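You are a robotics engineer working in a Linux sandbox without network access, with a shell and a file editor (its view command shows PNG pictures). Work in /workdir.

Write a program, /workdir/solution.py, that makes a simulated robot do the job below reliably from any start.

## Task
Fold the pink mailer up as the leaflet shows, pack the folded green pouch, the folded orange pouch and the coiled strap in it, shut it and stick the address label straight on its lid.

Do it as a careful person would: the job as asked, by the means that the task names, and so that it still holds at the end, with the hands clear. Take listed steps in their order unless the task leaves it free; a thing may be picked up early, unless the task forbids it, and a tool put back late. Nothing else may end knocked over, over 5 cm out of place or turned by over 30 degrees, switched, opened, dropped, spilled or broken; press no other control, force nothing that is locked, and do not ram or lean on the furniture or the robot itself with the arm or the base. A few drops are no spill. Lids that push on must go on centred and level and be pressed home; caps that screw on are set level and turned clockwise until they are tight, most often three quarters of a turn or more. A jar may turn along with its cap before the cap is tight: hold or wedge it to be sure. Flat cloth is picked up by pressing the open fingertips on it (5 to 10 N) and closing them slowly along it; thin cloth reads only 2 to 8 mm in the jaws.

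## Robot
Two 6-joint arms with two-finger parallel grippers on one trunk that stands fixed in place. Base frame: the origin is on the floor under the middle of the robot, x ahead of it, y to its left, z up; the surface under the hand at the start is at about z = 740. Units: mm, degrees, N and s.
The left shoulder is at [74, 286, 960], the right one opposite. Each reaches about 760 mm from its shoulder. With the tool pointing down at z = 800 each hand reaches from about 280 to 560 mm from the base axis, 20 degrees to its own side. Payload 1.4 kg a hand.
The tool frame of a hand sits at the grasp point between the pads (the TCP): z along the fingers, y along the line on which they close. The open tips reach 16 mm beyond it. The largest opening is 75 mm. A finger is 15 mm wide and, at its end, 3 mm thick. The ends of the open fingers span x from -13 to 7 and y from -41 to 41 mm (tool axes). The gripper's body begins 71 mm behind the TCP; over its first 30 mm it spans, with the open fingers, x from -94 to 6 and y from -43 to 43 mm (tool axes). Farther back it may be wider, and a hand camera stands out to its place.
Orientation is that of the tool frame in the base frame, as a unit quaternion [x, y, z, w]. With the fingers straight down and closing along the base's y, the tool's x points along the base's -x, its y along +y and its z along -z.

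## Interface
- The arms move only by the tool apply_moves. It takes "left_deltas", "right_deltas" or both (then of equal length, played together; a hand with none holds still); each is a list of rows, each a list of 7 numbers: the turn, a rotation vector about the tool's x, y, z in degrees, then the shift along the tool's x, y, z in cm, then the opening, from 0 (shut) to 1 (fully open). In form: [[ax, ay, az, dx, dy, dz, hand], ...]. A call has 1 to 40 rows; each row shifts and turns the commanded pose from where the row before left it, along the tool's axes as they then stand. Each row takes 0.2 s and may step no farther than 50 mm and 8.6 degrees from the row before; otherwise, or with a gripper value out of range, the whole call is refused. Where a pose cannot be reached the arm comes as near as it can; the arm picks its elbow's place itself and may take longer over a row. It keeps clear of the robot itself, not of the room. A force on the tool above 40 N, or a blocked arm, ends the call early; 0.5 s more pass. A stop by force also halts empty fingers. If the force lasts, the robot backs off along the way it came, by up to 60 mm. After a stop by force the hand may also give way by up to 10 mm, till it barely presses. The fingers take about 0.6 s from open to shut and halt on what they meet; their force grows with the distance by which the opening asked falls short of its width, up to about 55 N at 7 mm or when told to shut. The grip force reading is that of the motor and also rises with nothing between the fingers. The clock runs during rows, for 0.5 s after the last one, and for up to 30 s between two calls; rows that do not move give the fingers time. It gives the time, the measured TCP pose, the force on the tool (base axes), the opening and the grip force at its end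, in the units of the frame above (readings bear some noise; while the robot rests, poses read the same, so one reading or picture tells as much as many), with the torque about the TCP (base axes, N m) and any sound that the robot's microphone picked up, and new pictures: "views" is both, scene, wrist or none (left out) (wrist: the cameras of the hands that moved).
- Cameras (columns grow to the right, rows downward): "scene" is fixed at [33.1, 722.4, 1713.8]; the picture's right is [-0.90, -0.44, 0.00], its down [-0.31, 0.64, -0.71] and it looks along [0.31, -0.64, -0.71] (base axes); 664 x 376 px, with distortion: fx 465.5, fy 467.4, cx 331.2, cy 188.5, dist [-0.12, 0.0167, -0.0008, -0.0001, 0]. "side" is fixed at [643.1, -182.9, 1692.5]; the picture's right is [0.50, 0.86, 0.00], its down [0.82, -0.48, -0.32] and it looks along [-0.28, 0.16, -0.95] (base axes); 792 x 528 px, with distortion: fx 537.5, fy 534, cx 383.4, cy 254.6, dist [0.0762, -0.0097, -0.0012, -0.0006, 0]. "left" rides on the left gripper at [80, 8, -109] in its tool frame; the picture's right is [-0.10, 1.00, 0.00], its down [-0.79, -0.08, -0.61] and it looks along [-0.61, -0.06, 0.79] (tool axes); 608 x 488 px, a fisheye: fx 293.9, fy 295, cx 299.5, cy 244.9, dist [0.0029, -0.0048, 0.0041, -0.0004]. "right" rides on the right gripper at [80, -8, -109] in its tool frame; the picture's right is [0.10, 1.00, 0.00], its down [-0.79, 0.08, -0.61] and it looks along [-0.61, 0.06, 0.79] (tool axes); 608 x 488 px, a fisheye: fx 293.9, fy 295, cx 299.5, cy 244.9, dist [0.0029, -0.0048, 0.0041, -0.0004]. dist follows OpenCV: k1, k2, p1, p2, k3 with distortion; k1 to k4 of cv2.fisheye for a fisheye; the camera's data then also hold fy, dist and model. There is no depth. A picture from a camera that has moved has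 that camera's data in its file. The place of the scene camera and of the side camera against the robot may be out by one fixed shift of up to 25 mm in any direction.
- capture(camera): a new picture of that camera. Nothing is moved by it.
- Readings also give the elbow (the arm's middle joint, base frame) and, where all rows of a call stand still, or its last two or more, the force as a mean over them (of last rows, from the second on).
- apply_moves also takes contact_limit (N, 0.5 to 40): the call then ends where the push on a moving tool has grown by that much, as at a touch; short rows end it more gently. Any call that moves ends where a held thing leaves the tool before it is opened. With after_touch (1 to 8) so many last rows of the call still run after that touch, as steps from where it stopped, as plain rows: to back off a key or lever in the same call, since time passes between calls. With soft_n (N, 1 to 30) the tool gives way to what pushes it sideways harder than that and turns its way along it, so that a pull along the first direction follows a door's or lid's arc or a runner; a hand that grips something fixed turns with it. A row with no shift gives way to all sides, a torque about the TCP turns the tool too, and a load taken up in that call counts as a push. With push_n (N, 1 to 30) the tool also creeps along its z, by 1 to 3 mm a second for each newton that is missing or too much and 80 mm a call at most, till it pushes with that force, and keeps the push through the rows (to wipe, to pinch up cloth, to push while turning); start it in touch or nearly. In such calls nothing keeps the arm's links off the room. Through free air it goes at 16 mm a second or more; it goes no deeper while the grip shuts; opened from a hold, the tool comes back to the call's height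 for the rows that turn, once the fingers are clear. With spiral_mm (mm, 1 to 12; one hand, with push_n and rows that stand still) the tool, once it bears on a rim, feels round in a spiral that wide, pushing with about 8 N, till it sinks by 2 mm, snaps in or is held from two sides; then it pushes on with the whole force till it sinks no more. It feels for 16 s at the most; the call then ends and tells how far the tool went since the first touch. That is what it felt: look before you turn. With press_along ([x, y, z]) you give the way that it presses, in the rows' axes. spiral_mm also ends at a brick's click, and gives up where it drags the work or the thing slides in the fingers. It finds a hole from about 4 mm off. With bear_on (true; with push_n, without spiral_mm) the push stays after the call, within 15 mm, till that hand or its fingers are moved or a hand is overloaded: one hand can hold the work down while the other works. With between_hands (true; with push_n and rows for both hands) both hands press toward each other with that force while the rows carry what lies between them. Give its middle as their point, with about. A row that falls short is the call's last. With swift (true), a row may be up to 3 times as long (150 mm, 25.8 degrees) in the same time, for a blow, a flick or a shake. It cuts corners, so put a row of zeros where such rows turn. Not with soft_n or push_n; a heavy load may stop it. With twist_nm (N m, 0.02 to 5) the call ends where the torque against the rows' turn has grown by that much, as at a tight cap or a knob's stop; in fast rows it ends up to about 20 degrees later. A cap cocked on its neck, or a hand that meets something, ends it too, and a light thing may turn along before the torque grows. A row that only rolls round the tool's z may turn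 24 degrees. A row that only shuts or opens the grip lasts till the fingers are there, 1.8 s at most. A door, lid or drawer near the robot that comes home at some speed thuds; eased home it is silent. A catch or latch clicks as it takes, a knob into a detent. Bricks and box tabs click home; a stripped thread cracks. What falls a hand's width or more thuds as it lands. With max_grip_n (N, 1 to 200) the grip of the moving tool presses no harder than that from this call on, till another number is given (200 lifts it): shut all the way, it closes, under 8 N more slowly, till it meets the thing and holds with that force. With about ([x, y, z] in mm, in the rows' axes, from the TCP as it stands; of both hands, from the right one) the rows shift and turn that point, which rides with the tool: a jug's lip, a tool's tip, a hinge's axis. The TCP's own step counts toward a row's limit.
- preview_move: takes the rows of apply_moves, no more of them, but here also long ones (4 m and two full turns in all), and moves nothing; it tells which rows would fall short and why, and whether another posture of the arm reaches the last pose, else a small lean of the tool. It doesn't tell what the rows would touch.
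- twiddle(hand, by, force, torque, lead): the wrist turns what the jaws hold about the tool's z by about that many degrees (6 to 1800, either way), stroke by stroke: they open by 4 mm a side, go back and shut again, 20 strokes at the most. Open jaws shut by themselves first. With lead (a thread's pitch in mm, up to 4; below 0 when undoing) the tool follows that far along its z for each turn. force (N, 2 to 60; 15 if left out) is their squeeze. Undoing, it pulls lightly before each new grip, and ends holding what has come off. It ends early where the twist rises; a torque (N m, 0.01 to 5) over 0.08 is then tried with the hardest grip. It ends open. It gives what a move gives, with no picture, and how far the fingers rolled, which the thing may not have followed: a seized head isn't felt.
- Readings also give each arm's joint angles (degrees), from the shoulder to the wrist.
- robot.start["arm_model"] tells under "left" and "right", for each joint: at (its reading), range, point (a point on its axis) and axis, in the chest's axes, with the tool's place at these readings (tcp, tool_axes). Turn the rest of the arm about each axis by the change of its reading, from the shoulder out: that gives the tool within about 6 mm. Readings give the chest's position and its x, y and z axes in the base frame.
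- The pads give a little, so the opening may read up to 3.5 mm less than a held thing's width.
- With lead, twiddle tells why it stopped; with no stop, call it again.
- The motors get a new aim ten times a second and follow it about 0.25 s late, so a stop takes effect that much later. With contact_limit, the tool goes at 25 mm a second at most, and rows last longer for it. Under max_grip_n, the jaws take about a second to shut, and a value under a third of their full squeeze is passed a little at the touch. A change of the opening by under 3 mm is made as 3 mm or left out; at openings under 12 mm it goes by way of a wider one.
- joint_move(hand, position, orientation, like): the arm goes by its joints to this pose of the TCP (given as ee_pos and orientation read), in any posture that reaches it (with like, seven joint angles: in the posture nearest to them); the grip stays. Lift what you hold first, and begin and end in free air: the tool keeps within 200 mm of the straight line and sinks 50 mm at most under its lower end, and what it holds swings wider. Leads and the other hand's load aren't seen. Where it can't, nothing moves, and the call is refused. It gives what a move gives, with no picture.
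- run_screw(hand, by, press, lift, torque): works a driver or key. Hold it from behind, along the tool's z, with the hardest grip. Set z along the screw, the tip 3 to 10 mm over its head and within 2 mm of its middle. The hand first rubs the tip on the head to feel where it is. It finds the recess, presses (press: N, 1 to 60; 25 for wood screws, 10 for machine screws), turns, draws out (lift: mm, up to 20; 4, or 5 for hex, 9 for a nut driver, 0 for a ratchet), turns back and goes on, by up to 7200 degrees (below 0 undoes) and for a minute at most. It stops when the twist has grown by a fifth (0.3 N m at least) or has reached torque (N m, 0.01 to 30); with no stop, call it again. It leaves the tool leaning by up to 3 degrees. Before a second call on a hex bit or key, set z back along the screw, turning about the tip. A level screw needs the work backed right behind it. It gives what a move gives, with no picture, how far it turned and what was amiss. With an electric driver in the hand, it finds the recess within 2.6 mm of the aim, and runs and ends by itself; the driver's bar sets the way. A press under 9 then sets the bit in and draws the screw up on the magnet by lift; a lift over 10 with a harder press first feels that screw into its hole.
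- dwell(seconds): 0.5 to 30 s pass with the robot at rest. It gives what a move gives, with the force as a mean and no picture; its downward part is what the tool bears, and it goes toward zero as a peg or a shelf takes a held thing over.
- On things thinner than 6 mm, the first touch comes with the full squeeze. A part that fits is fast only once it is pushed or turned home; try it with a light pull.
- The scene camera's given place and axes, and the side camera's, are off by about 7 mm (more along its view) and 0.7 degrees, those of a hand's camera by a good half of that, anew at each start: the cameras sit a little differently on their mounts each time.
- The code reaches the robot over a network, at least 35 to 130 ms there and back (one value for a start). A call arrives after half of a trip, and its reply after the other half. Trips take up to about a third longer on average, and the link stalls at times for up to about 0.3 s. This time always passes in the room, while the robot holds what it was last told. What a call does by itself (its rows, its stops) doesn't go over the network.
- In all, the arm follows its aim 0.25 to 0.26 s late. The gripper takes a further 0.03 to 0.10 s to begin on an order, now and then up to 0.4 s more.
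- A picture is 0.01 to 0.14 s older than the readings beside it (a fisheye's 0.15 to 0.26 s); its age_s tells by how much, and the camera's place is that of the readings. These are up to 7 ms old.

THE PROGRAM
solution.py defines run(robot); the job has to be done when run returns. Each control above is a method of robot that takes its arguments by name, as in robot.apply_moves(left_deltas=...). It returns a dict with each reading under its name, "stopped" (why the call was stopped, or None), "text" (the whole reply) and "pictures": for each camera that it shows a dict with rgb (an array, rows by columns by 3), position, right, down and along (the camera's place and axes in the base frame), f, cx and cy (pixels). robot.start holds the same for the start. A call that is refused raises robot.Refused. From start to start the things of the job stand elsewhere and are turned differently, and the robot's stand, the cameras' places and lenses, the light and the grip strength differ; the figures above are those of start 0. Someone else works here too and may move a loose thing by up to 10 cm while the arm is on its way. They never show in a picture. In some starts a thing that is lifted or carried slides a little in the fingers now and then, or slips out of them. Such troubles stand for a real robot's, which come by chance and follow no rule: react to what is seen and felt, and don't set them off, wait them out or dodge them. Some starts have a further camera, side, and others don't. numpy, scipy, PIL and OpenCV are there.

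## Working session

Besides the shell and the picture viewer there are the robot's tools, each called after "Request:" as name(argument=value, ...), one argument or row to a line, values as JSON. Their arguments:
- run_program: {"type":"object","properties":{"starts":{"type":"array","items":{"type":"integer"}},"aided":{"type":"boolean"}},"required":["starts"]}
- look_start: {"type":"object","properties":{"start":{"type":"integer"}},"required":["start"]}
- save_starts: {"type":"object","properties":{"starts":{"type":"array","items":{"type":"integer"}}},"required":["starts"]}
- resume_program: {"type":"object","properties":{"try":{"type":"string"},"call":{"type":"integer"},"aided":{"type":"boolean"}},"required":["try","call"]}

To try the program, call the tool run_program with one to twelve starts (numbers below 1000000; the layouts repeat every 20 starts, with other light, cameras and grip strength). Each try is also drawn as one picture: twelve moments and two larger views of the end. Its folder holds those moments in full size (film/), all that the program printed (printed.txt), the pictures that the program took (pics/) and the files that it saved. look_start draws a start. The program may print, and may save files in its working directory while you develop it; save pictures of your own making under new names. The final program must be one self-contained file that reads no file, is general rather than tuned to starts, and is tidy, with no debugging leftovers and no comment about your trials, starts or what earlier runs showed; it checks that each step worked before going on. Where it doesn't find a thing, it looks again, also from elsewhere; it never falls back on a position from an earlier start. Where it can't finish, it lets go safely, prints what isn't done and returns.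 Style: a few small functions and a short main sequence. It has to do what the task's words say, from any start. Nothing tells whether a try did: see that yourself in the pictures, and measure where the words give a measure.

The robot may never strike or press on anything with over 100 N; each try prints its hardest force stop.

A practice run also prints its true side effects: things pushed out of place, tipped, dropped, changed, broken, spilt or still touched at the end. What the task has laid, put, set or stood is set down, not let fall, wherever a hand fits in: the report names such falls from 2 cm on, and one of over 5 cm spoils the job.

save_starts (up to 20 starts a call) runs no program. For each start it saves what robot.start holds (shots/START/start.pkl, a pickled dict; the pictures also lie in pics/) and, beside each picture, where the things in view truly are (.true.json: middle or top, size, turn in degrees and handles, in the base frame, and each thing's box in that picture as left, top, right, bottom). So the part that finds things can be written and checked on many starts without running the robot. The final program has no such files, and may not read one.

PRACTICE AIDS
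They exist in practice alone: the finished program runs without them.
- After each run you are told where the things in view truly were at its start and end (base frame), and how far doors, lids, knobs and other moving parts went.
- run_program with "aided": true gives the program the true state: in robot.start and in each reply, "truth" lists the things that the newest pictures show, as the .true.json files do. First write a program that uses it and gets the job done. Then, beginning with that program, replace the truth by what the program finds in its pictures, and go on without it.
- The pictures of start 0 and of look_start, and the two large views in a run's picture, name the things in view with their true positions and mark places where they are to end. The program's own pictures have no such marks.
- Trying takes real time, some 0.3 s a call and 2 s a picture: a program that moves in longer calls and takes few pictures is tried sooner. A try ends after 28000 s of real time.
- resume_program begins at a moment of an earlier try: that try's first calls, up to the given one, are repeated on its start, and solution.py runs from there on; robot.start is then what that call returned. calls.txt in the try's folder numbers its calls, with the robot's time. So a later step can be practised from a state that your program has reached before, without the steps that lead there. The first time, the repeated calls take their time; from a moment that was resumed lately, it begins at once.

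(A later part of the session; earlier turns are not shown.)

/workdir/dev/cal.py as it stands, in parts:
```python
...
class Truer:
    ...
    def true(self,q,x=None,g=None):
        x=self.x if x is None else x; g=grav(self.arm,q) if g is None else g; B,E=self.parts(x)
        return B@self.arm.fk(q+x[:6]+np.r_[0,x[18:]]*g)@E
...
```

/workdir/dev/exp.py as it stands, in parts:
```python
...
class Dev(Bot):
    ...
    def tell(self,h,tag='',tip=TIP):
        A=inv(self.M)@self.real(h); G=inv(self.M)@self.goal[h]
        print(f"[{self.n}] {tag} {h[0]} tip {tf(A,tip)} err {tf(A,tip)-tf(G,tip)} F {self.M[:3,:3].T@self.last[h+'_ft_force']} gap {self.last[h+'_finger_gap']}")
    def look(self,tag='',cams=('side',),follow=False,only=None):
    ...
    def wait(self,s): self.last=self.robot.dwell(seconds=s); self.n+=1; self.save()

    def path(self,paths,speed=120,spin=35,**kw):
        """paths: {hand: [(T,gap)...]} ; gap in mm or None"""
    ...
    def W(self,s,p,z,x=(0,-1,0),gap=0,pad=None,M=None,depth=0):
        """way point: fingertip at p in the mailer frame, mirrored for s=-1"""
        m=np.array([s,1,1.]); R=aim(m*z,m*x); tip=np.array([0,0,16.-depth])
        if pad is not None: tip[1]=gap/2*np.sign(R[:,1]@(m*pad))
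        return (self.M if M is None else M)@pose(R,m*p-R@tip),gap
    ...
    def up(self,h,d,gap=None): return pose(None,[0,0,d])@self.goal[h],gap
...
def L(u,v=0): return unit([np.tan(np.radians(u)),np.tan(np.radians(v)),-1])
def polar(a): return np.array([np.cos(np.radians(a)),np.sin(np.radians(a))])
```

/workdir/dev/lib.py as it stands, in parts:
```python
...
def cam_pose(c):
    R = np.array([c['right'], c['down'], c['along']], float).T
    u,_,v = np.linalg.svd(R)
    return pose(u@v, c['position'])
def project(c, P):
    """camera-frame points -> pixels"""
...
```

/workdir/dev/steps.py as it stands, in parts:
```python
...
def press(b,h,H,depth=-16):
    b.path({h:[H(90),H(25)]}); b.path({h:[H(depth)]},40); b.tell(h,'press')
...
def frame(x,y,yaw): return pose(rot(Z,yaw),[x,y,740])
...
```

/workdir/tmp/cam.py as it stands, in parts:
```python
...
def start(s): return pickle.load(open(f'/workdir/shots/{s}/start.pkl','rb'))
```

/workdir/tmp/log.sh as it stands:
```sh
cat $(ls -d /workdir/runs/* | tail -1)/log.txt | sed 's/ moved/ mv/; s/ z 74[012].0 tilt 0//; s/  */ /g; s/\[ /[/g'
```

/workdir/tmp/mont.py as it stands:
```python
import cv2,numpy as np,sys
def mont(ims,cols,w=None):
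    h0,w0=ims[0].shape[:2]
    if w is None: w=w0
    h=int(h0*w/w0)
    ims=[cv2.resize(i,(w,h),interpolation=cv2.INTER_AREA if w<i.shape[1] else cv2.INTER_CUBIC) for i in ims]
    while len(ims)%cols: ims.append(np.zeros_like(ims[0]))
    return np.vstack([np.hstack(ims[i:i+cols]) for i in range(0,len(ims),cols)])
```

```bash
cd /workdir; cat >> dev/steps.py <<'EOF'
def D(ln,az): return np.array([-np.sin(np.radians(ln))*np.cos(np.radians(az)),np.sin(np.radians(ln))*np.sin(np.radians(az)),-np.cos(np.radians(ln))])
def plate(b,a,u,r,ln=60,az=15,off=0):
    v,z=np.array([56.6,1.4])+r*polar(a)+off*polar(a-90); return b.W(1,[u,v,z],D(ln,az))
EOF
cat > solution.py <<'EOF'
import sys; sys.path.insert(0,'/workdir/dev')
from steps import *
def run(robot):
    b=Dev(robot,('023_start1',8))
    S=lambda z:b.W(-1,[20,-101,z],L(-10),x=(1,0,0))
    b.path({'right':[plate(b,8,170,150),plate(b,8,120,192),plate(b,2,100,192),plate(b,2,45,192,63)]},90); b.tell('right')
    b.path({'left':[S(20)]},30); b.look('free',('right',))
    b.path({'left':[S(60)]}); press(b,'left',lambda z:b.W(-1,[10,-25,z],L(-8),x=(1,0,0)),-24); b.look('held',('right','side'),True)
    for a0,a in((3,30),(30,60),(60,100)):
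        b.path({'right':[plate(b,x,45,192,min(70,63+x/2),off=min(x/10,7)) for x in np.arange(a0,a+1,5)]},90); b.tell('right'); b.look(f'a{a}',('right','side'))
EOF
```

```text
(no output)
```

Request:
resume_program(
  try="023_start1",
  call=8,
  aided=true,
)

```text
start 1: the program ran to its end; ended at 35 s after 17 calls; force stops 0; side effects: post box is still touched; post box flap is still touched; picture: runs/024_start1/film.png
truly, at the start (base frame, mm): pink mailer middle [390.0, 30.0, 741.0], turned -79.0 degrees; folded green pouch middle [590.0, -368.0, 749.0], turned -75.0 degrees; pink mailer inside top [394.0, 31.0, 743.0], turned -79.0 degrees; folded orange pouch middle [447.0, -394.0, 749.0], turned 95.0 degrees; coiled strap middle [584.0, -140.0, 749.0], turned -96.0 degrees; address label middle [617.0, 230.0, 815.0], turned -74.0 degrees; pink mailer left inner wall middle [353.0, 220.0, 741.0], turned to 0.0 degrees (shut 90.0, open 0.0); pink mailer left wall top middle [359.0, 188.0, 741.0], turned to 0.0 degrees (shut 90.0, open 0.0); pink mailer left outer wall middle [366.0, 154.0, 741.0], turned to -0.0 degrees (shut 90.0, open 0.0); pink mailer left front ear middle [283.0, 129.0, 741.0], turned to -0.0 degrees (shut 90.0, open 0.0); pink mailer left back ear middle [452.0, 162.0, 741.0], turned to 0.0 degrees (shut 90.0, open 0.0); pink mailer left lid wing middle [539.0, 168.0, 741.0], turned to 0.0 degrees (shut 90.0, open 0.0)
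truly, at the end (base frame, mm): pink mailer middle [310.0, 11.0, 741.0], turned -83.0 degrees; folded green pouch middle [590.0, -368.0, 749.0], turned -75.0 degrees; pink mailer inside top [314.0, 11.0, 743.0], turned -83.0 degrees; folded orange pouch middle [447.0, -394.0, 749.0], turned 95.0 degrees; coiled strap middle [585.0, -139.0, 749.0], turned -96.0 degrees; address label middle [617.0, 230.0, 815.0], turned -74.0 degrees; pink mailer front wall middle [224.0, 0.0, 742.0], turned to 0.1 degrees (shut 90.0, open 0.0); pink mailer tuck flap middle [365.0, 17.0, 939.0], turned to 0.7 degrees (shut 90.0, open 0.0); pink mailer right lid wing middle [383.0, -88.0, 858.0], turned to 0.0 degrees (shut 90.0, open 0.0); pink mailer back wall middle [370.0, 18.0, 772.0], turned to 83.7 degrees (shut 90.0, open 0.0); pink mailer lid middle [370.0, 18.0, 857.0], turned to 9.6 degrees (shut 90.0, open 0.0); pink mailer left outer wall middle [295.0, 136.0, 742.0], turned to 0.0 degrees (shut 90.0, open 0.0); pink mailer left front ear middle [211.0, 116.0, 742.0], turned to 0.0 degrees (shut 90.0, open 0.0); pink mailer left back ear middle [355.0, 134.0, 770.0], turned to 0.0 degrees (shut 90.0, open 0.0); pink mailer right outer wall middle [326.0, -115.0, 742.0], turned to 0.0 degrees (shut 90.0, open 0.0); pink mailer right front ear middle [240.0, -117.0, 742.0], turned to 0.1 degrees (shut 90.0, open 0.0)
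truly, parts that move: pink mailer left inner wall turns from 90 (shut) to 0 (open) degrees: 0 at the start, 0 to 0 on the way, 0 at the end; pink mailer left wall top turns from 90 (shut) to 0 (open) degrees: 0 at the start, 0 to 0 on the way, 0 at the end; pink mailer left outer wall turns from 90 (shut) to 0 (open) degrees: -0 at the start, -0 to -0 on the way, 0 at the end; pink mailer left front ear turns from 90 (shut) to 0 (open) degrees: -0 at the start, -0 to -0 on the way, 0 at the end; pink mailer left back ear turns from 90 (shut) to 0 (open) degrees: 0 at the start, 0 to 0 on the way, 0 at the end; pink mailer left lid wing turns from 90 (shut) to 0 (open) degrees: 0 at the start, 0 to 0 on the way, 0 at the end; pink mailer right back ear turns from 90 (shut) to 0 (open) degrees: 0 at the start, 0 to 0.4 on the way, 0.4 at the end; pink mailer right wall top turns from 90 (shut) to 0 (open) degrees: 0 at the start, 0 to 0 on the way, 0 at the end
```

```bash
cd /workdir; sh tmp/log.sh; python tmp/show.py last all 0-999 5 320
```

```text
[9] r tip [45.1 248.7 11.6] err [0.1 0.2 3.5] F [0.4 1.1 0.7] gap 0.0
[11] free t=22.8 mv [-4. -1.] 2 z 747.0 tilt 6 | fwall=-2
[14] press l tip [-8.4 -24.6 1.6] err [1.6 0.4 25.6] F [-3.2 -2.7 13.2] gap 0.0
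[16] held t=27.8 mv [-4. -1.] 3 | bwall=6 lid=4
[17] r tip [52.4 230.7 75.7] err [7.4 3.2 -13.3] F [1. 4.9 -5.2] gap 0.0
[19] a30 t=29.9 mv [-0.9 2. ] 2 | bwall=22 lid=11
[20] r tip [50.7 162.3 154.7] err [5.7 4.5 -10. ] F [-0.6 3.7 -1.9] gap 0.0
[22] a60 t=32.1 mv [-2.8 4.2] 4 | bwall=55 lid=11
 .. 23 ['right hand out of reach, approached as far as the arm can: row 7 (row 7: the arm would meet the other arm; short by 6.0 mm and 0.0 degrees)']
 !! None
[23] r tip [50.9 78.5 188.4] err [0. 0. 0.] F [1.1 3. -0.9] gap 0.0
[25] a100 t=34.3 mv [-3.8 4.2] 4 | bwall=84 lid=10 tuck=1
/workdir/runs/024_start1 9
```

View /workdir/tmp/o.png

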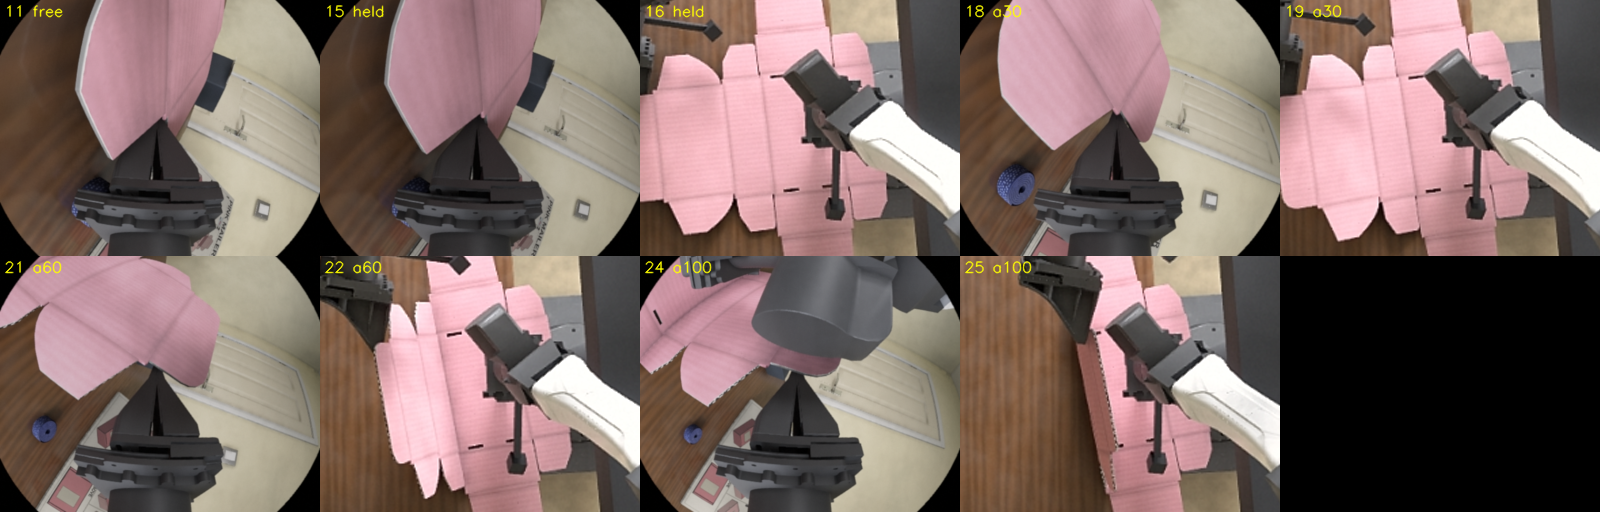

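```bash
cd /workdir; cat > tmp/t7.py <<'EOF'
import sys,pickle; sys.path.insert(0,'/workdir/dev'); sys.path.insert(0,'/workdir/tmp')
from exp import *
from mont import mont
s0=pickle.load(open('shots/1/start.pkl','rb')); A={h:Arm(s0,h) for h in HANDS}; tr=pickle.load(open('dev/cal_1.pkl','rb'))
ims=[]
for f in sys.argv[1:]:
    c=pickle.load(open(f,'rb')); rd=c['read']; q={h:np.array(rd[h+'_joint angles'])[J] for h in HANDS}
    T={h:tr[h].true(q[h]) for h in HANDS}; C=T[c['cam']]@tr[c['cam']].K if c['cam'] in HANDS else cam_pose(c)
    im=cv2.resize(c['rgb'][...,::-1],None,fx=1.3,fy=1.3,interpolation=cv2.INTER_CUBIC)
    h='left'; F,_,P,Ax=A[h].fk(q[h],True); E=T[h]@inv(F); P=tf(E,P); Ax=Ax@E[:3,:3].T
    print('in tool',tf(inv(T[h]),P),Ax@T[h][:3,:3])
    def line(a,b,n,col):
        for i,p in enumerate(np.linspace(a,b,n)):
            x=project(c,tf(inv(C),p))*1.3; cv2.circle(im,tuple(int(v) for v in x),3 if i%5==0 else 1,col,-1)
    line(T[h][:3,3],tf(T[h],[0,0,-250]),26,(0,255,255))
    o=P[4]+Ax[4]*((T[h][:3,3]-P[4])@Ax[4]); line(o,o+100*Ax[4],11,(0,0,255)); line(o,o-100*Ax[4],11,(0,255,0))
    ims.append(im)
cv2.imwrite('tmp/o.png',mont(ims,2))
EOF
python tmp/t7.py runs/023_start1/snap_0022_right.pkl runs/023_start1/snap_0028_right.pkl
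```

```text
in tool [[ 273.  -185.4 -200.4]
 [ 254.2 -169.6 -238.7]
 [ 110.1  -60.2 -430.9]
 [ -40.2    6.5 -239.6]
 [ -77.9   20.2 -165.9]
 [ -44.    -0.1 -130.6]] [[ 0.  -0.1  1. ]
 [ 0.5  0.9  0.1]
 [ 0.5  0.9  0.1]
 [ 0.5  0.9  0.1]
 [-0.9  0.5  0. ]
 [-0.   0.  -1. ]]
in tool [[ 266.9 -183.8 -178.6]
 [ 248.1 -168.4 -217.1]
 [ 116.5  -67.9 -422.7]
 [ -40.6    5.8 -239.6]
 [ -78.    20.1 -165.9]
 [ -44.    -0.1 -130.6]] [[ 0.  -0.1  1. ]
 [ 0.5  0.9  0.1]
 [ 0.5  0.9  0.1]
 [ 0.5  0.9  0.1]
 [-0.9  0.5  0. ]
 [-0.   0.  -1. ]]
```

View /workdir/tmp/o.png

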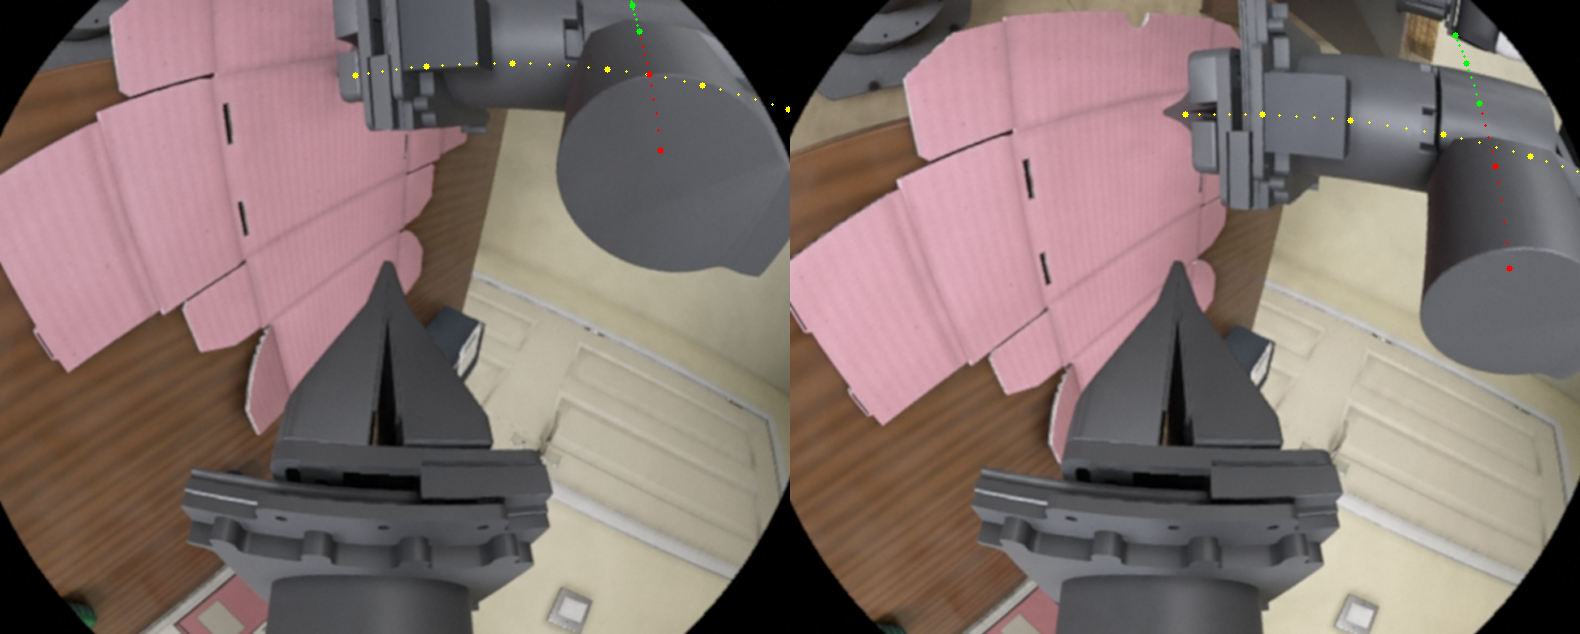

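```bash
cd /workdir
cat > solution.py <<'EOF'
import sys; sys.path.insert(0,'/workdir/dev')
from steps import *
def run(robot):
    b=Dev(robot,('024_start1',22)); b.look('',follow=True)
    b.path({'right':[plate(b,70,45,185,65,5,7),plate(b,80,45,160,60,-10,7),plate(b,90,50,120,55,-15,7)]},90); b.tell('right'); b.look('r120',('right','side'))
    b.path({'right':[plate(b,96,50,80,50,-15,5),plate(b,105,50,48,50,-15,0)]},60); b.tell('right'); b.look('r48',('right','side'))
    for a in(125,145,165,180):
        b.path({'right':[plate(b,a,50,48+(a-105)/5,50,-15,0)]},40); b.tell('right'); b.tell('left'); b.look(f'a{a}',('right','side'))
    b.wait(4)
    b.path({'right':[plate(b,120,50,48,50,-15,7),plate(b,70,50,48,50,-15,7),b.W(1,[170,110,60],D(50,-15))]},60); b.look('rest',('right','side'))
EOF
```

```text
(no output)
```

Request:
resume_program(
  try="024_start1",
  call=22,
  aided=true,
)

```text
start 1: the program ran to its end; ended at 52 s after 23 calls; force stops 0; side effects: post box is still touched; picture: runs/025_start1/film.png
truly, at the start (base frame, mm): pink mailer middle [390.0, 30.0, 741.0], turned -79.0 degrees; folded green pouch middle [590.0, -368.0, 749.0], turned -75.0 degrees; pink mailer inside top [394.0, 31.0, 743.0], turned -79.0 degrees; folded orange pouch middle [447.0, -394.0, 749.0], turned 95.0 degrees; coiled strap middle [584.0, -140.0, 749.0], turned -96.0 degrees; address label middle [617.0, 230.0, 815.0], turned -74.0 degrees; pink mailer left inner wall middle [353.0, 220.0, 741.0], turned to 0.0 degrees (shut 90.0, open 0.0); pink mailer left wall top middle [359.0, 188.0, 741.0], turned to 0.0 degrees (shut 90.0, open 0.0); pink mailer left outer wall middle [366.0, 154.0, 741.0], turned to -0.0 degrees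 (shut 90.0, open 0.0); pink mailer left front ear middle [283.0, 129.0, 741.0], turned to -0.0 degrees (shut 90.0, open 0.0); pink mailer left back ear middle [452.0, 162.0, 741.0], turned to 0.0 degrees (shut 90.0, open 0.0); pink mailer left lid wing middle [539.0, 168.0, 741.0], turned to 0.0 degrees (shut 90.0, open 0.0)
truly, at the end (base frame, mm): pink mailer middle [296.0, 4.0, 741.0], turned -91.0 degrees; folded green pouch middle [590.0, -368.0, 749.0], turned -75.0 degrees; pink mailer inside top [300.0, 4.0, 743.0], turned -91.0 degrees; folded orange pouch middle [447.0, -394.0, 749.0], turned 95.0 degrees; coiled strap middle [585.0, -139.0, 749.0], turned -96.0 degrees; address label middle [617.0, 230.0, 815.0], turned -74.0 degrees; pink mailer right lid wing middle [426.0, -106.0, 830.0], turned to 0.8 degrees (shut 90.0, open 0.0); pink mailer front wall middle [210.0, 6.0, 742.0], turned to 0.1 degrees (shut 90.0, open 0.0); pink mailer back wall middle [373.0, 2.0, 765.0], turned to 48.9 degrees (shut 90.0, open 0.0); pink mailer right back ear middle [369.0, -115.0, 764.0], turned to 0.4 degrees (shut 90.0, open 0.0); pink mailer left outer wall middle [299.0, 130.0, 742.0], turned to 0.0 degrees (shut 90.0, open 0.0); pink mailer left front ear middle [213.0, 123.0, 742.0], turned to 0.0 degrees (shut 90.0, open 0.0); pink mailer right outer wall middle [293.0, -123.0, 741.0], turned to 0.0 degrees (shut 90.0, open 0.0); pink mailer left back ear middle [375.0, 120.0, 763.0], turned to 0.0 degrees (shut 90.0, open 0.0); pink mailer right front ear middle [208.0, -111.0, 742.0], turned to 0.1 degrees (shut 90.0, open 0.0); pink mailer left wall top middle [300.0, 164.0, 742.0], turned to 0.0 degrees (shut 90.0, open 0.0)
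truly, parts that move: pink mailer left inner wall turns from 90 (shut) to 0 (open) degrees: 0 at the start, 0 to 0 on the way, 0 at the end; pink mailer left wall top turns from 90 (shut) to 0 (open) degrees: 0 at the start, 0 to 0 on the way, 0 at the end; pink mailer left outer wall turns from 90 (shut) to 0 (open) degrees: -0 at the start, -0 to -0 on the way, 0 at the end; pink mailer left front ear turns from 90 (shut) to 0 (open) degrees: -0 at the start, -0 to -0 on the way, 0 at the end; pink mailer left back ear turns from 90 (shut) to 0 (open) degrees: 0 at the start, 0 to 0 on the way, 0 at the end; pink mailer left lid wing turns from 90 (shut) to 0 (open) degrees: 0 at the start, 0 to 0 on the way, 0 at the end; pink mailer front wall turns from 90 (shut) to 0 (open) degrees: -3.2 at the start, -3.2 to 0.1 on the way, 0.1 at the end; pink mailer right lid wing turns from 90 (shut) to 0 (open) degrees: 0 at the start, 0 to 0.8 on the way, 0.8 at the end
```

```bash
cd /workdir; sh tmp/log.sh; python tmp/show.py last all 24-999 5 320
```

```text
[23] t=32.1 mv [-2.8 4.2] 4 | bwall=55 lid=11
[24] r tip [50.6 71.8 125.5] err [0.6 8.2 4.1] F [0.5 -1.9 0.8] gap 0.0
[26] r120 t=35.0 mv [-2.7 2.4] 3 | bwall=84 lid=8
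[27] r tip [48. 62.2 59.2] err [-2. 18. 11.5] F [0.2 4.2 0.4] gap 0.0
[29] r48 t=37.2 mv [-2.7 2.4] 3 | bwall=96 lid=1
[30] r tip [47.9 58.7 51.5] err [-2.1 31.9 7.5] F [0.5 6.3 0.5] gap 0.0
[30] l tip [-6.6 -22.9 1.6] err [-0.2 4.5 25.6] F [-3. -1.4 14.4] gap 0.0
[32] a125 t=38.6 mv [-2.7 2.4] 3 | bwall=100 lid=-5
[33] r tip [45.8 51.9 42.2] err [-4.2 41.1 8.7] F [0.9 7. 0.2] gap 0.0
[33] l tip [-5.4 -25.2 1.5] err [1. 2.2 25.5] F [-2.8 -2. 15.2] gap 0.0
[35] a145 t=39.9 mv [-0.2 -2. ] -1 | bwall=99 lid=-7
[36] r tip [46.7 47.6 28.4] err [-3.3 49. 11.5] F [0.6 7.1 1.9] gap 0.0
[36] l tip [-4.6 -27.7 1.5] err [1.8 -0.3 25.5] F [-2.1 -2.7 11.4] gap 0.0
[38] a165 t=41.3 mv [2.1 -7.3] -4 | bwall=96 lid=-6
[39] r tip [45.6 49. 16.6] err [-4.4 55.4 15.2] F [2.4 8.8 3.5] gap 0.0
[39] l tip [-4.6 -27.8 1.5] err [1.8 -0.4 25.5] F [-2.5 -2. 15. ] gap 0.0
[41] a180 t=42.7 mv [2.1 -7.3] -4 | bwall=94 lid=-3
[45] rest t=52.2 mv [4.2 -14.6] -8 | bwall=49 Rwing=1
/workdir/runs/025_start1 14
```

View /workdir/tmp/o.png

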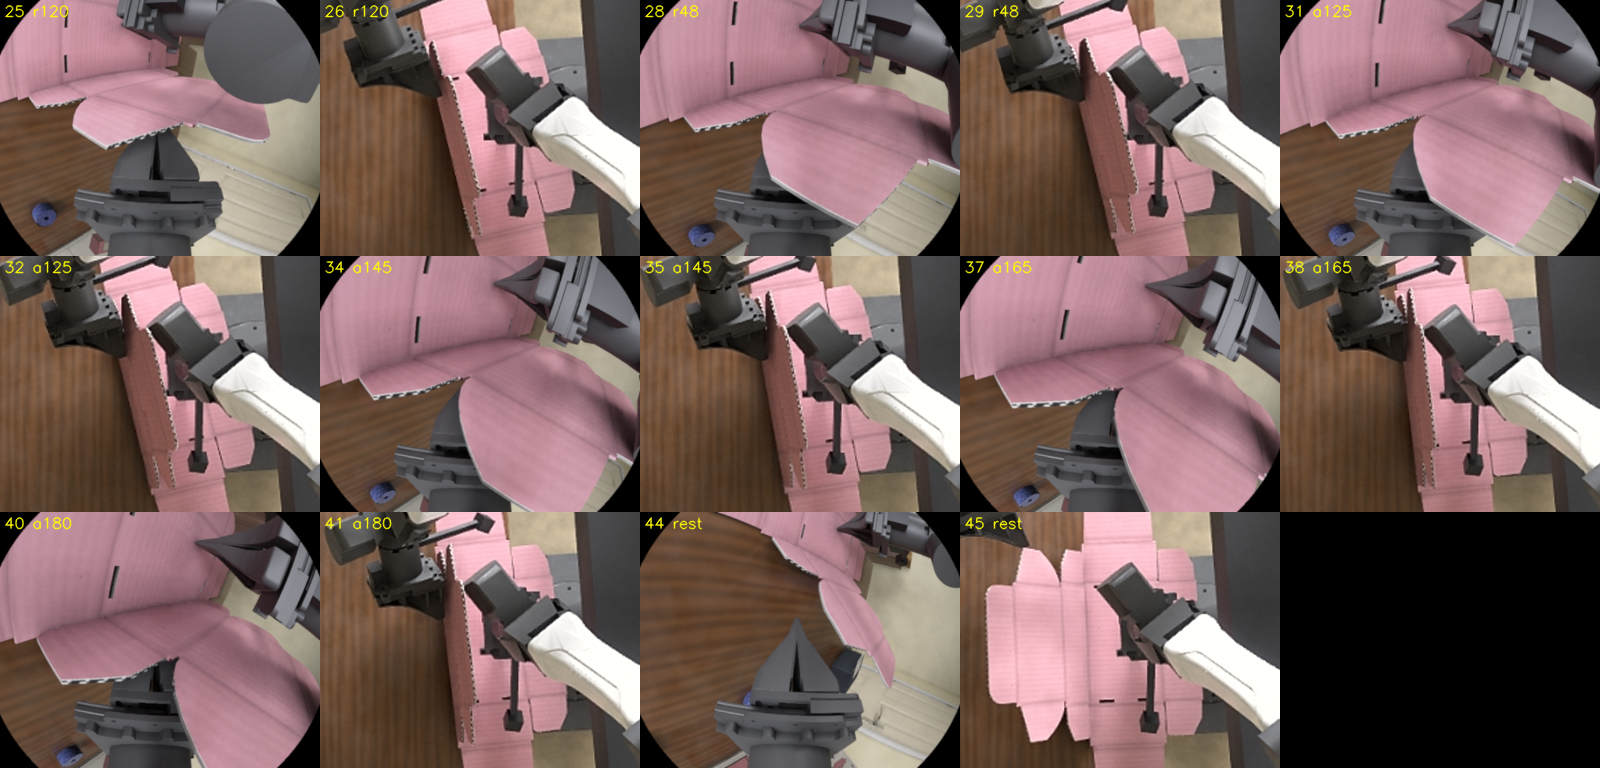

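```bash
cd /workdir
cat >> dev/steps.py <<'EOF'
def tuck(b,a,gap,u=55,r=197,beta=20,M=None,dz=0):
    rad=np.r_[0,polar(a)]; c,s=polar(beta)
    return b.W(1,np.array([u,56.6,1.4+dz])+r*rad,-X*c-rad*s,x=-rad,gap=gap,M=M)
EOF
cat > tmp/t6.py <<'EOF'
import sys,pickle; sys.path.insert(0,'/workdir/dev')
from steps import *
s0=pickle.load(open('shots/1/start.pkl','rb')); A={h:Arm(s0,h) for h in HANDS}
class B: W=Dev.W
b=B()
def scan(Ts,h='right'):
    w=99;q=None
    for i,T in enumerate(Ts):
        q,m=A[h].ik(T,q)
        if m<w: w=m; k=(i,int(np.argmin(np.minimum(q-A[h].range[:,0],A[h].range[:,1]-q))))
    return f'{w:.0f}{k}'.replace(' ','')
if __name__=='__main__':
  for x0,y0,As in((190,0,[50]),(190,100,[50]),(375,0,[50]),(375,80,[50]),(330,-120,range(50,161,10)),(330,0,range(50,161,10)),(380,-120,range(50,161,10)),(380,0,range(50,161,10)),(420,0,range(50,161,10))):
    b.M=frame(x0,y0,-90)
    print(x0,y0,[scan([tuck(b,a,0,beta=be)[0] for a in As]) for be in(0,10,20,30,45)])
EOF
python tmp/t6.py
```

```text
190 0 ['4(0,3)', '7(0,4)', '13(0,4)', '21(0,4)', '3(0,3)']
190 100 ['9(0,3)', '18(0,4)', '18(0,4)', '22(0,4)', '13(0,3)']
375 0 ['5(0,4)', '-99(0,4)', '-99(0,2)', '-99(0,3)', '-99(0,3)']
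375 80 ['13(0,4)', '10(0,4)', '-99(0,4)', '-99(0,2)', '-99(0,2)']
330 -120 ['-132(11,5)', '-131(10,2)', '-147(10,2)', '-99(0,3)', '-122(11,1)']
330 0 ['-85(11,3)', '-90(11,3)', '-99(0,3)', '-159(10,2)', '-99(0,3)']
380 -120 ['-132(11,5)', '-123(10,2)', '-150(10,2)', '-99(0,3)', '-99(0,3)']
380 0 ['-66(11,3)', '-99(0,4)', '-99(0,2)', '-99(0,3)', '-99(0,3)']
420 0 ['-52(11,3)', '-99(0,4)', '-99(0,4)', '-99(0,2)', '-147(10,2)']
```

```bash
cd /workdir
cat > solution.py <<'EOF'
import sys; sys.path.insert(0,'/workdir/dev')
from steps import *
def run(robot):
    b=Dev(robot,('025_start1',45)); b.look('',follow=True)
    b.path({'left':[b.up('left',70)],'right':[b.W(1,[230,100,140],D(40,0))]})
    G=frame(370,0,-90); P=lambda v,z,M=None:b.W(-1,[0,v,z],L(0,22),gap=75,M=M)
    b.path({'left':[P(30,80),P(40,18)]}); b.path({'left':[P(62,18),P(62,18,G),P(30,40,G)]},50); b.M=G; b.look('pushed',('side','left'),follow=True)
    H=lambda z:b.W(-1,[10,-42,z],L(-8,25),x=(1,0,0))
    b.path({'right':[plate(b,35,150,192,60,20),plate(b,35,45,192,60,20)]})
    press(b,'left',H,-30)
    b.path({'right':[plate(b,x,45,192,60,20-(x-35)/3,7) for x in np.arange(35,96,5)]+[plate(b,105,30,170,52,0,7),plate(b,120,15,140,45,0,7)]},100); b.tell('right'); b.look('a120',('side','right'))
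    b.path({'left':[H(15),b.W(-1,[120,-95,40],L(-25,20),x=(1,0,0)),b.W(-1,[210,-95,60],L(-25,10),x=(1,0,0))]},120); b.look('off',('side','right'))
    for a in(135,150,162):
        b.path({'right':[plate(b,a,15,140,45,0,7)]},60); b.tell('right'); b.look(f'a{a}',('side',))
    b.wait(5); b.look('hold',('side','right'))
    b.path({'right':[plate(b,x,15,140,45,0,7) for x in (150,135,120,105,90)]+[plate(b,75,60,150,45,-10,7),plate(b,75,200,150,45,-10,7)]},100); b.look('rest',('side','right'),True)
EOF
```

```text
(no output)
```

Request:
resume_program(
  try="025_start1",
  call=45,
  aided=true,
)

```text
start 1: the program ran to its end; ended at 94 s after 27 calls; force stops 0; side effects: post box on the floor; picture: runs/026_start1/film.png
truly, at the start (base frame, mm): pink mailer middle [390.0, 30.0, 741.0], turned -79.0 degrees; folded green pouch middle [590.0, -368.0, 749.0], turned -75.0 degrees; pink mailer inside top [394.0, 31.0, 743.0], turned -79.0 degrees; folded orange pouch middle [447.0, -394.0, 749.0], turned 95.0 degrees; coiled strap middle [584.0, -140.0, 749.0], turned -96.0 degrees; address label middle [617.0, 230.0, 815.0], turned -74.0 degrees; pink mailer left inner wall middle [353.0, 220.0, 741.0], turned to 0.0 degrees (shut 90.0, open 0.0); pink mailer left wall top middle [359.0, 188.0, 741.0], turned to 0.0 degrees (shut 90.0, open 0.0); pink mailer left outer wall middle [366.0, 154.0, 741.0], turned to -0.0 degrees (shut 90.0, open 0.0); pink mailer left front ear middle [283.0, 129.0, 741.0], turned to -0.0 degrees (shut 90.0, open 0.0); pink mailer left back ear middle [452.0, 162.0, 741.0], turned to 0.0 degrees (shut 90.0, open 0.0); pink mailer left lid wing middle [539.0, 168.0, 741.0], turned to 0.0 degrees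 (shut 90.0, open 0.0)
truly, at the end (base frame, mm): pink mailer middle [259.0, 141.0, 43.0], turned -79.0 degrees; folded green pouch middle [590.0, -368.0, 749.0], turned -75.0 degrees; folded orange pouch middle [447.0, -394.0, 749.0], turned 95.0 degrees; coiled strap middle [585.0, -139.0, 749.0], turned -96.0 degrees; address label middle [617.0, 230.0, 815.0], turned -74.0 degrees; mailer leaflet middle [824.0, -135.0, 873.0], turned -94.0 degrees; label feeder middle [658.0, 242.0, 777.0], turned -74.0 degrees
truly, parts that move: pink mailer left inner wall turns from 90 (shut) to 0 (open) degrees: 0 at the start, 0 to 0 on the way, -0 at the end; pink mailer left wall top turns from 90 (shut) to 0 (open) degrees: 0 at the start, 0 to 0 on the way, 0 at the end; pink mailer left outer wall turns from 90 (shut) to 0 (open) degrees: -0 at the start, -0 to 0.3 on the way, 0.3 at the end; pink mailer left front ear turns from 90 (shut) to 0 (open) degrees: -0 at the start, -0 to -0 on the way, 0 at the end; pink mailer left back ear turns from 90 (shut) to 0 (open) degrees: 0 at the start, -0.8 to 0 on the way, -0.8 at the end; pink mailer left lid wing turns from 90 (shut) to 0 (open) degrees: 0 at the start, -1.5 to 0 on the way, -1.5 at the end; pink mailer front wall turns from 90 (shut) to 0 (open) degrees: 0.1 at the start, 0.1 to 0.1 on the way, 0.1 at the end; pink mailer right lid wing turns from 90 (shut) to 0 (open) degrees: 0 at the start, 0 to 0.8 on the way, 0.8 at the end
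```

```bash
cd /workdir; sh tmp/log.sh; python tmp/show.py last all 47-999 5 320
```

```text
[46] t=52.2 mv [4.2 -14.6] -8 | bwall=49 Rwing=1
[51] pushed t=61.8 mv [-1. -16.] -1 | bwall=45 Rwing=1
[54] press l tip [-2.8 -31.6 0.8] err [7.2 10.4 30.8] F [-2.4 -6.8 16.7] gap 0.0
[55] r tip [14.1 -1.4 132.5] err [-0.9 6. 6.4] F [-0.3 1.3 0.2] gap 0.0
[57] a120 t=75.4 mv [1.8 11. ] 4 | bwall=116 lid=7 Rwing=1
[60] off t=78.6 mv [-114. -172.] -2 z 334.0 tilt 50 | bwall=50 Lbear=-1 Lwing=-2 Rwing=1 tuck=1
 .. 61 ['heard: thud']
[61] r tip [15.8 -37.7 105.4] err [0.8 -0.3 0.1] F [0. 4.3 -1.1] gap 0.0
[62] a135 t=80.1 mv [-138.3 -97.4] 12 z 43.0 tilt 47 | 
[63] r tip [14.5 -60.3 80.9] err [-0.5 0.8 3.5] F [0.2 -0.1 1.9] gap 0.0
[64] a150 t=81.6 mv [-138.3 -97.4] 12 z 43.0 tilt 47 | 
[65] r tip [14.8 -72.9 55.3] err [-0.2 1.5 3.9] F [1.1 -1.1 1.7] gap 0.0
[66] a162 t=82.9 mv [-138.3 -97.4] 12 z 43.0 tilt 47 | 
[69] hold t=88.6 mv [-138.3 -97.4] 12 z 43.0 tilt 47 | 
[72] rest t=93.6 mv [-138.3 -97.4] 12 z 43.0 tilt 47 | 
/workdir/runs/026_start1 13
```

View /workdir/tmp/o.png

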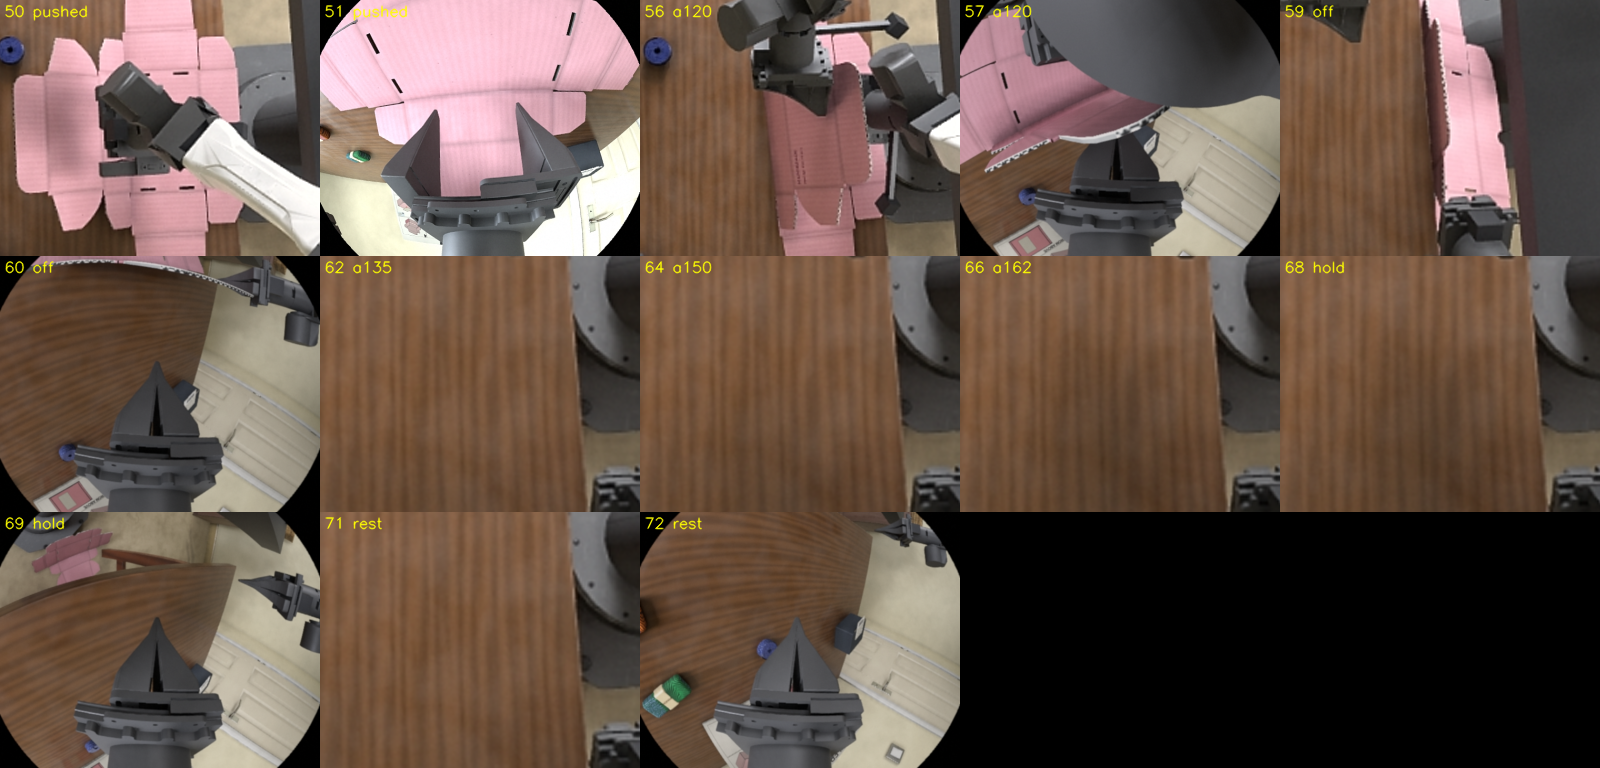

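```bash
cd /workdir
sed -i 's/def plate(b,a,u,r,ln=60,az=15,off=0):/def plate(b,a,u,r,ln=60,az=15,off=0,s=1):/; s/return b.W(1,\[u,v,z\],D(ln,az))/return b.W(s,[u,v,z],D(ln,az))/' dev/steps.py
cat > solution.py <<'EOF'
import sys; sys.path.insert(0,'/workdir/dev')
from steps import *
def run(robot):
    b=Dev(robot,('026_start1',51))
    P=lambda *a,**k:plate(b,*a,**k,s=-1)
    b.path({'left':[b.W(-1,[60,0,110],L(-10,15)),b.W(-1,[190,80,130],D(45,20)),P(30,150,192,60,20),P(30,45,192,60,20)]})
    press(b,'right',lambda z:b.W(1,[158,0,z],L(-30)),-35)
    b.path({'left':[P(x,45,192,60,20-(x-35)/3,7) for x in np.arange(35,96,5)]+[P(105,10,180,55,0,7),P(120,-40,160,48,0,7)]},100); b.tell('left'); b.look('a120',('side','left'))
    for a in(135,150,162):
        b.path({'left':[P(a,-40,150,45,0,7)]},60); b.tell('left'); b.look(f'a{a}',('side',))
    b.wait(5); b.look('hold',('side','left'))
    b.path({'left':[P(x,-40,150,45,0,7) for x in (150,135,120)]+[P(105,-20,150,50,0,7),P(90,20,150,55,-10,7),P(75,60,150,55,-10,7),P(75,200,150,45,-10,7)]},100); b.look('rest',('side','left'),True)
EOF
```

```text
(no output)
```

Request:
resume_program(
  try="026_start1",
  call=51,
  aided=true,
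)

```text
start 1: the program ran to its end; ended at 92 s after 18 calls; force stops 0; side effects: post box right roll is still touched; picture: runs/027_start1/film.png
truly, at the start (base frame, mm): pink mailer middle [390.0, 30.0, 741.0], turned -79.0 degrees; folded green pouch middle [590.0, -368.0, 749.0], turned -75.0 degrees; pink mailer inside top [394.0, 31.0, 743.0], turned -79.0 degrees; folded orange pouch middle [447.0, -394.0, 749.0], turned 95.0 degrees; coiled strap middle [584.0, -140.0, 749.0], turned -96.0 degrees; address label middle [617.0, 230.0, 815.0], turned -74.0 degrees; pink mailer left inner wall middle [353.0, 220.0, 741.0], turned to 0.0 degrees (shut 90.0, open 0.0); pink mailer left wall top middle [359.0, 188.0, 741.0], turned to 0.0 degrees (shut 90.0, open 0.0); pink mailer left outer wall middle [366.0, 154.0, 741.0], turned to -0.0 degrees (shut 90.0, open 0.0); pink mailer left front ear middle [283.0, 129.0, 741.0], turned to -0.0 degrees (shut 90.0, open 0.0); pink mailer left back ear middle [452.0, 162.0, 741.0], turned to 0.0 degrees (shut 90.0, open 0.0); pink mailer left lid wing middle [539.0, 168.0, 741.0], turned to 0.0 degrees (shut 90.0, open 0.0)
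truly, at the end (base frame, mm): pink mailer middle [355.0, 10.0, 742.0], turned -91.0 degrees; folded green pouch middle [590.0, -368.0, 749.0], turned -75.0 degrees; pink mailer inside top [359.0, 10.0, 743.0], turned -91.0 degrees; folded orange pouch middle [447.0, -394.0, 749.0], turned 95.0 degrees; coiled strap middle [585.0, -139.0, 749.0], turned -96.0 degrees; address label middle [617.0, 230.0, 815.0], turned -74.0 degrees; pink mailer right wall top middle [351.0, -150.0, 741.0], turned to 0.1 degrees (shut 90.0, open 0.0); pink mailer right inner wall middle [351.0, -183.0, 742.0], turned to 0.0 degrees (shut 90.0, open 0.0); pink mailer right outer wall middle [352.0, -116.0, 741.0], turned to -0.0 degrees (shut 90.0, open 0.0); pink mailer right back ear middle [414.0, -109.0, 770.0], turned to -1.2 degrees (shut 90.0, open 0.0); pink mailer left lid wing middle [420.0, 116.0, 857.0], turned to 0.0 degrees (shut 90.0, open 0.0); pink mailer right front ear middle [267.0, -105.0, 742.0], turned to 1.4 degrees (shut 90.0, open 0.0); pink mailer right lid wing middle [415.0, -98.0, 857.0], turned to 0.8 degrees (shut 90.0, open 0.0); pink mailer left back ear middle [419.0, 126.0, 770.0], turned to -1.2 degrees (shut 90.0, open 0.0); pink mailer back wall middle [416.0, 9.0, 772.0], turned to 81.4 degrees (shut 90.0, open 0.0); pink mailer left inner wall middle [359.0, 204.0, 742.0], turned to 0.0 degrees (shut 90.0, open 0.0)
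truly, parts that move: pink mailer left inner wall turns from 90 (shut) to 0 (open) degrees: 0 at the start, 0 to 0 on the way, 0 at the end; pink mailer left wall top turns from 90 (shut) to 0 (open) degrees: 0 at the start, 0 to 0 on the way, 0 at the end; pink mailer left outer wall turns from 90 (shut) to 0 (open) degrees: -0 at the start, -0 to -0 on the way, 0 at the end; pink mailer left front ear turns from 90 (shut) to 0 (open) degrees: -0 at the start, -0 to -0 on the way, 0 at the end; pink mailer left back ear turns from 90 (shut) to 0 (open) degrees: 0 at the start, -1.2 to 0 on the way, -1.2 at the end; pink mailer left lid wing turns from 90 (shut) to 0 (open) degrees: 0 at the start, 0 to 0 on the way, 0 at the end; pink mailer right lid wing turns from 90 (shut) to 0 (open) degrees: 0.8 at the start, 0.8 to 0.8 on the way, 0.8 at the end; pink mailer front wall turns from 90 (shut) to 0 (open) degrees: 0.1 at the start, 0.1 to 0.1 on the way, 0.1 at the end
```

```bash
cd /workdir; sh tmp/log.sh; python tmp/show.py last all 47-999 5 320
```

```text
[54] press r tip [150.9 1.6 -0.9] err [-7.1 1.6 34.1] F [9.1 -3.8 20.5] gap 0.0
[55] l tip [40.3 -14.6 151.3] err [0.3 2.8 7.8] F [0.2 1.5 2.4] gap 0.0
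[57] a120 t=76.6 mv [-9. 0.8] 0 | bwall=114 lid=7 Rfear=1 Rwing=1
[58] l tip [41. -41.4 116.7] err [1. 3.1 4.3] F [1.2 2.1 -0.5] gap 0.0
[59] a135 t=78.2 mv [-9. 0.8] 0 | bwall=129 lid=7 Rfear=1 Rwing=1
[60] l tip [42.9 -60.4 93.1] err [2.9 9.4 10.7] F [0.2 2.3 1.8] gap 0.0
[61] a150 t=79.6 mv [-9. 0.8] 0 | bwall=136 lid=12 Rbear=-2 Rfear=1 Rwing=1
[62] l tip [45.8 -74.1 67.8] err [5.8 9.8 13.4] F [-0.5 1.6 3.1] gap 0.0
[63] a162 t=80.9 mv [-9. 0.8] 0 | bwall=139 lid=25 Rbear=-5 Rfear=1 Rwing=1
[66] hold t=86.6 mv [-9. 0.8] 0 | bwall=139 lid=25 Rbear=-7 Rfear=1 Rwing=1
 ?? margin left -2.8468260863305943 [-2.7 60. 46.4 90.8 45.7 -13.6] 6
 .. 67 ['left hand out of reach, approached as far as the arm can: row 22 (row 22: joint 4 at its end (1 is at the shoulder); short by 11.0 mm and 1.0 degrees)']
 !! None
[69] rest t=91.8 mv [-9. 0.8] 0 | bwall=81 Lbear=-1 Rbear=-1 Rfear=1 Rwing=1
/workdir/runs/027_start1 9
```

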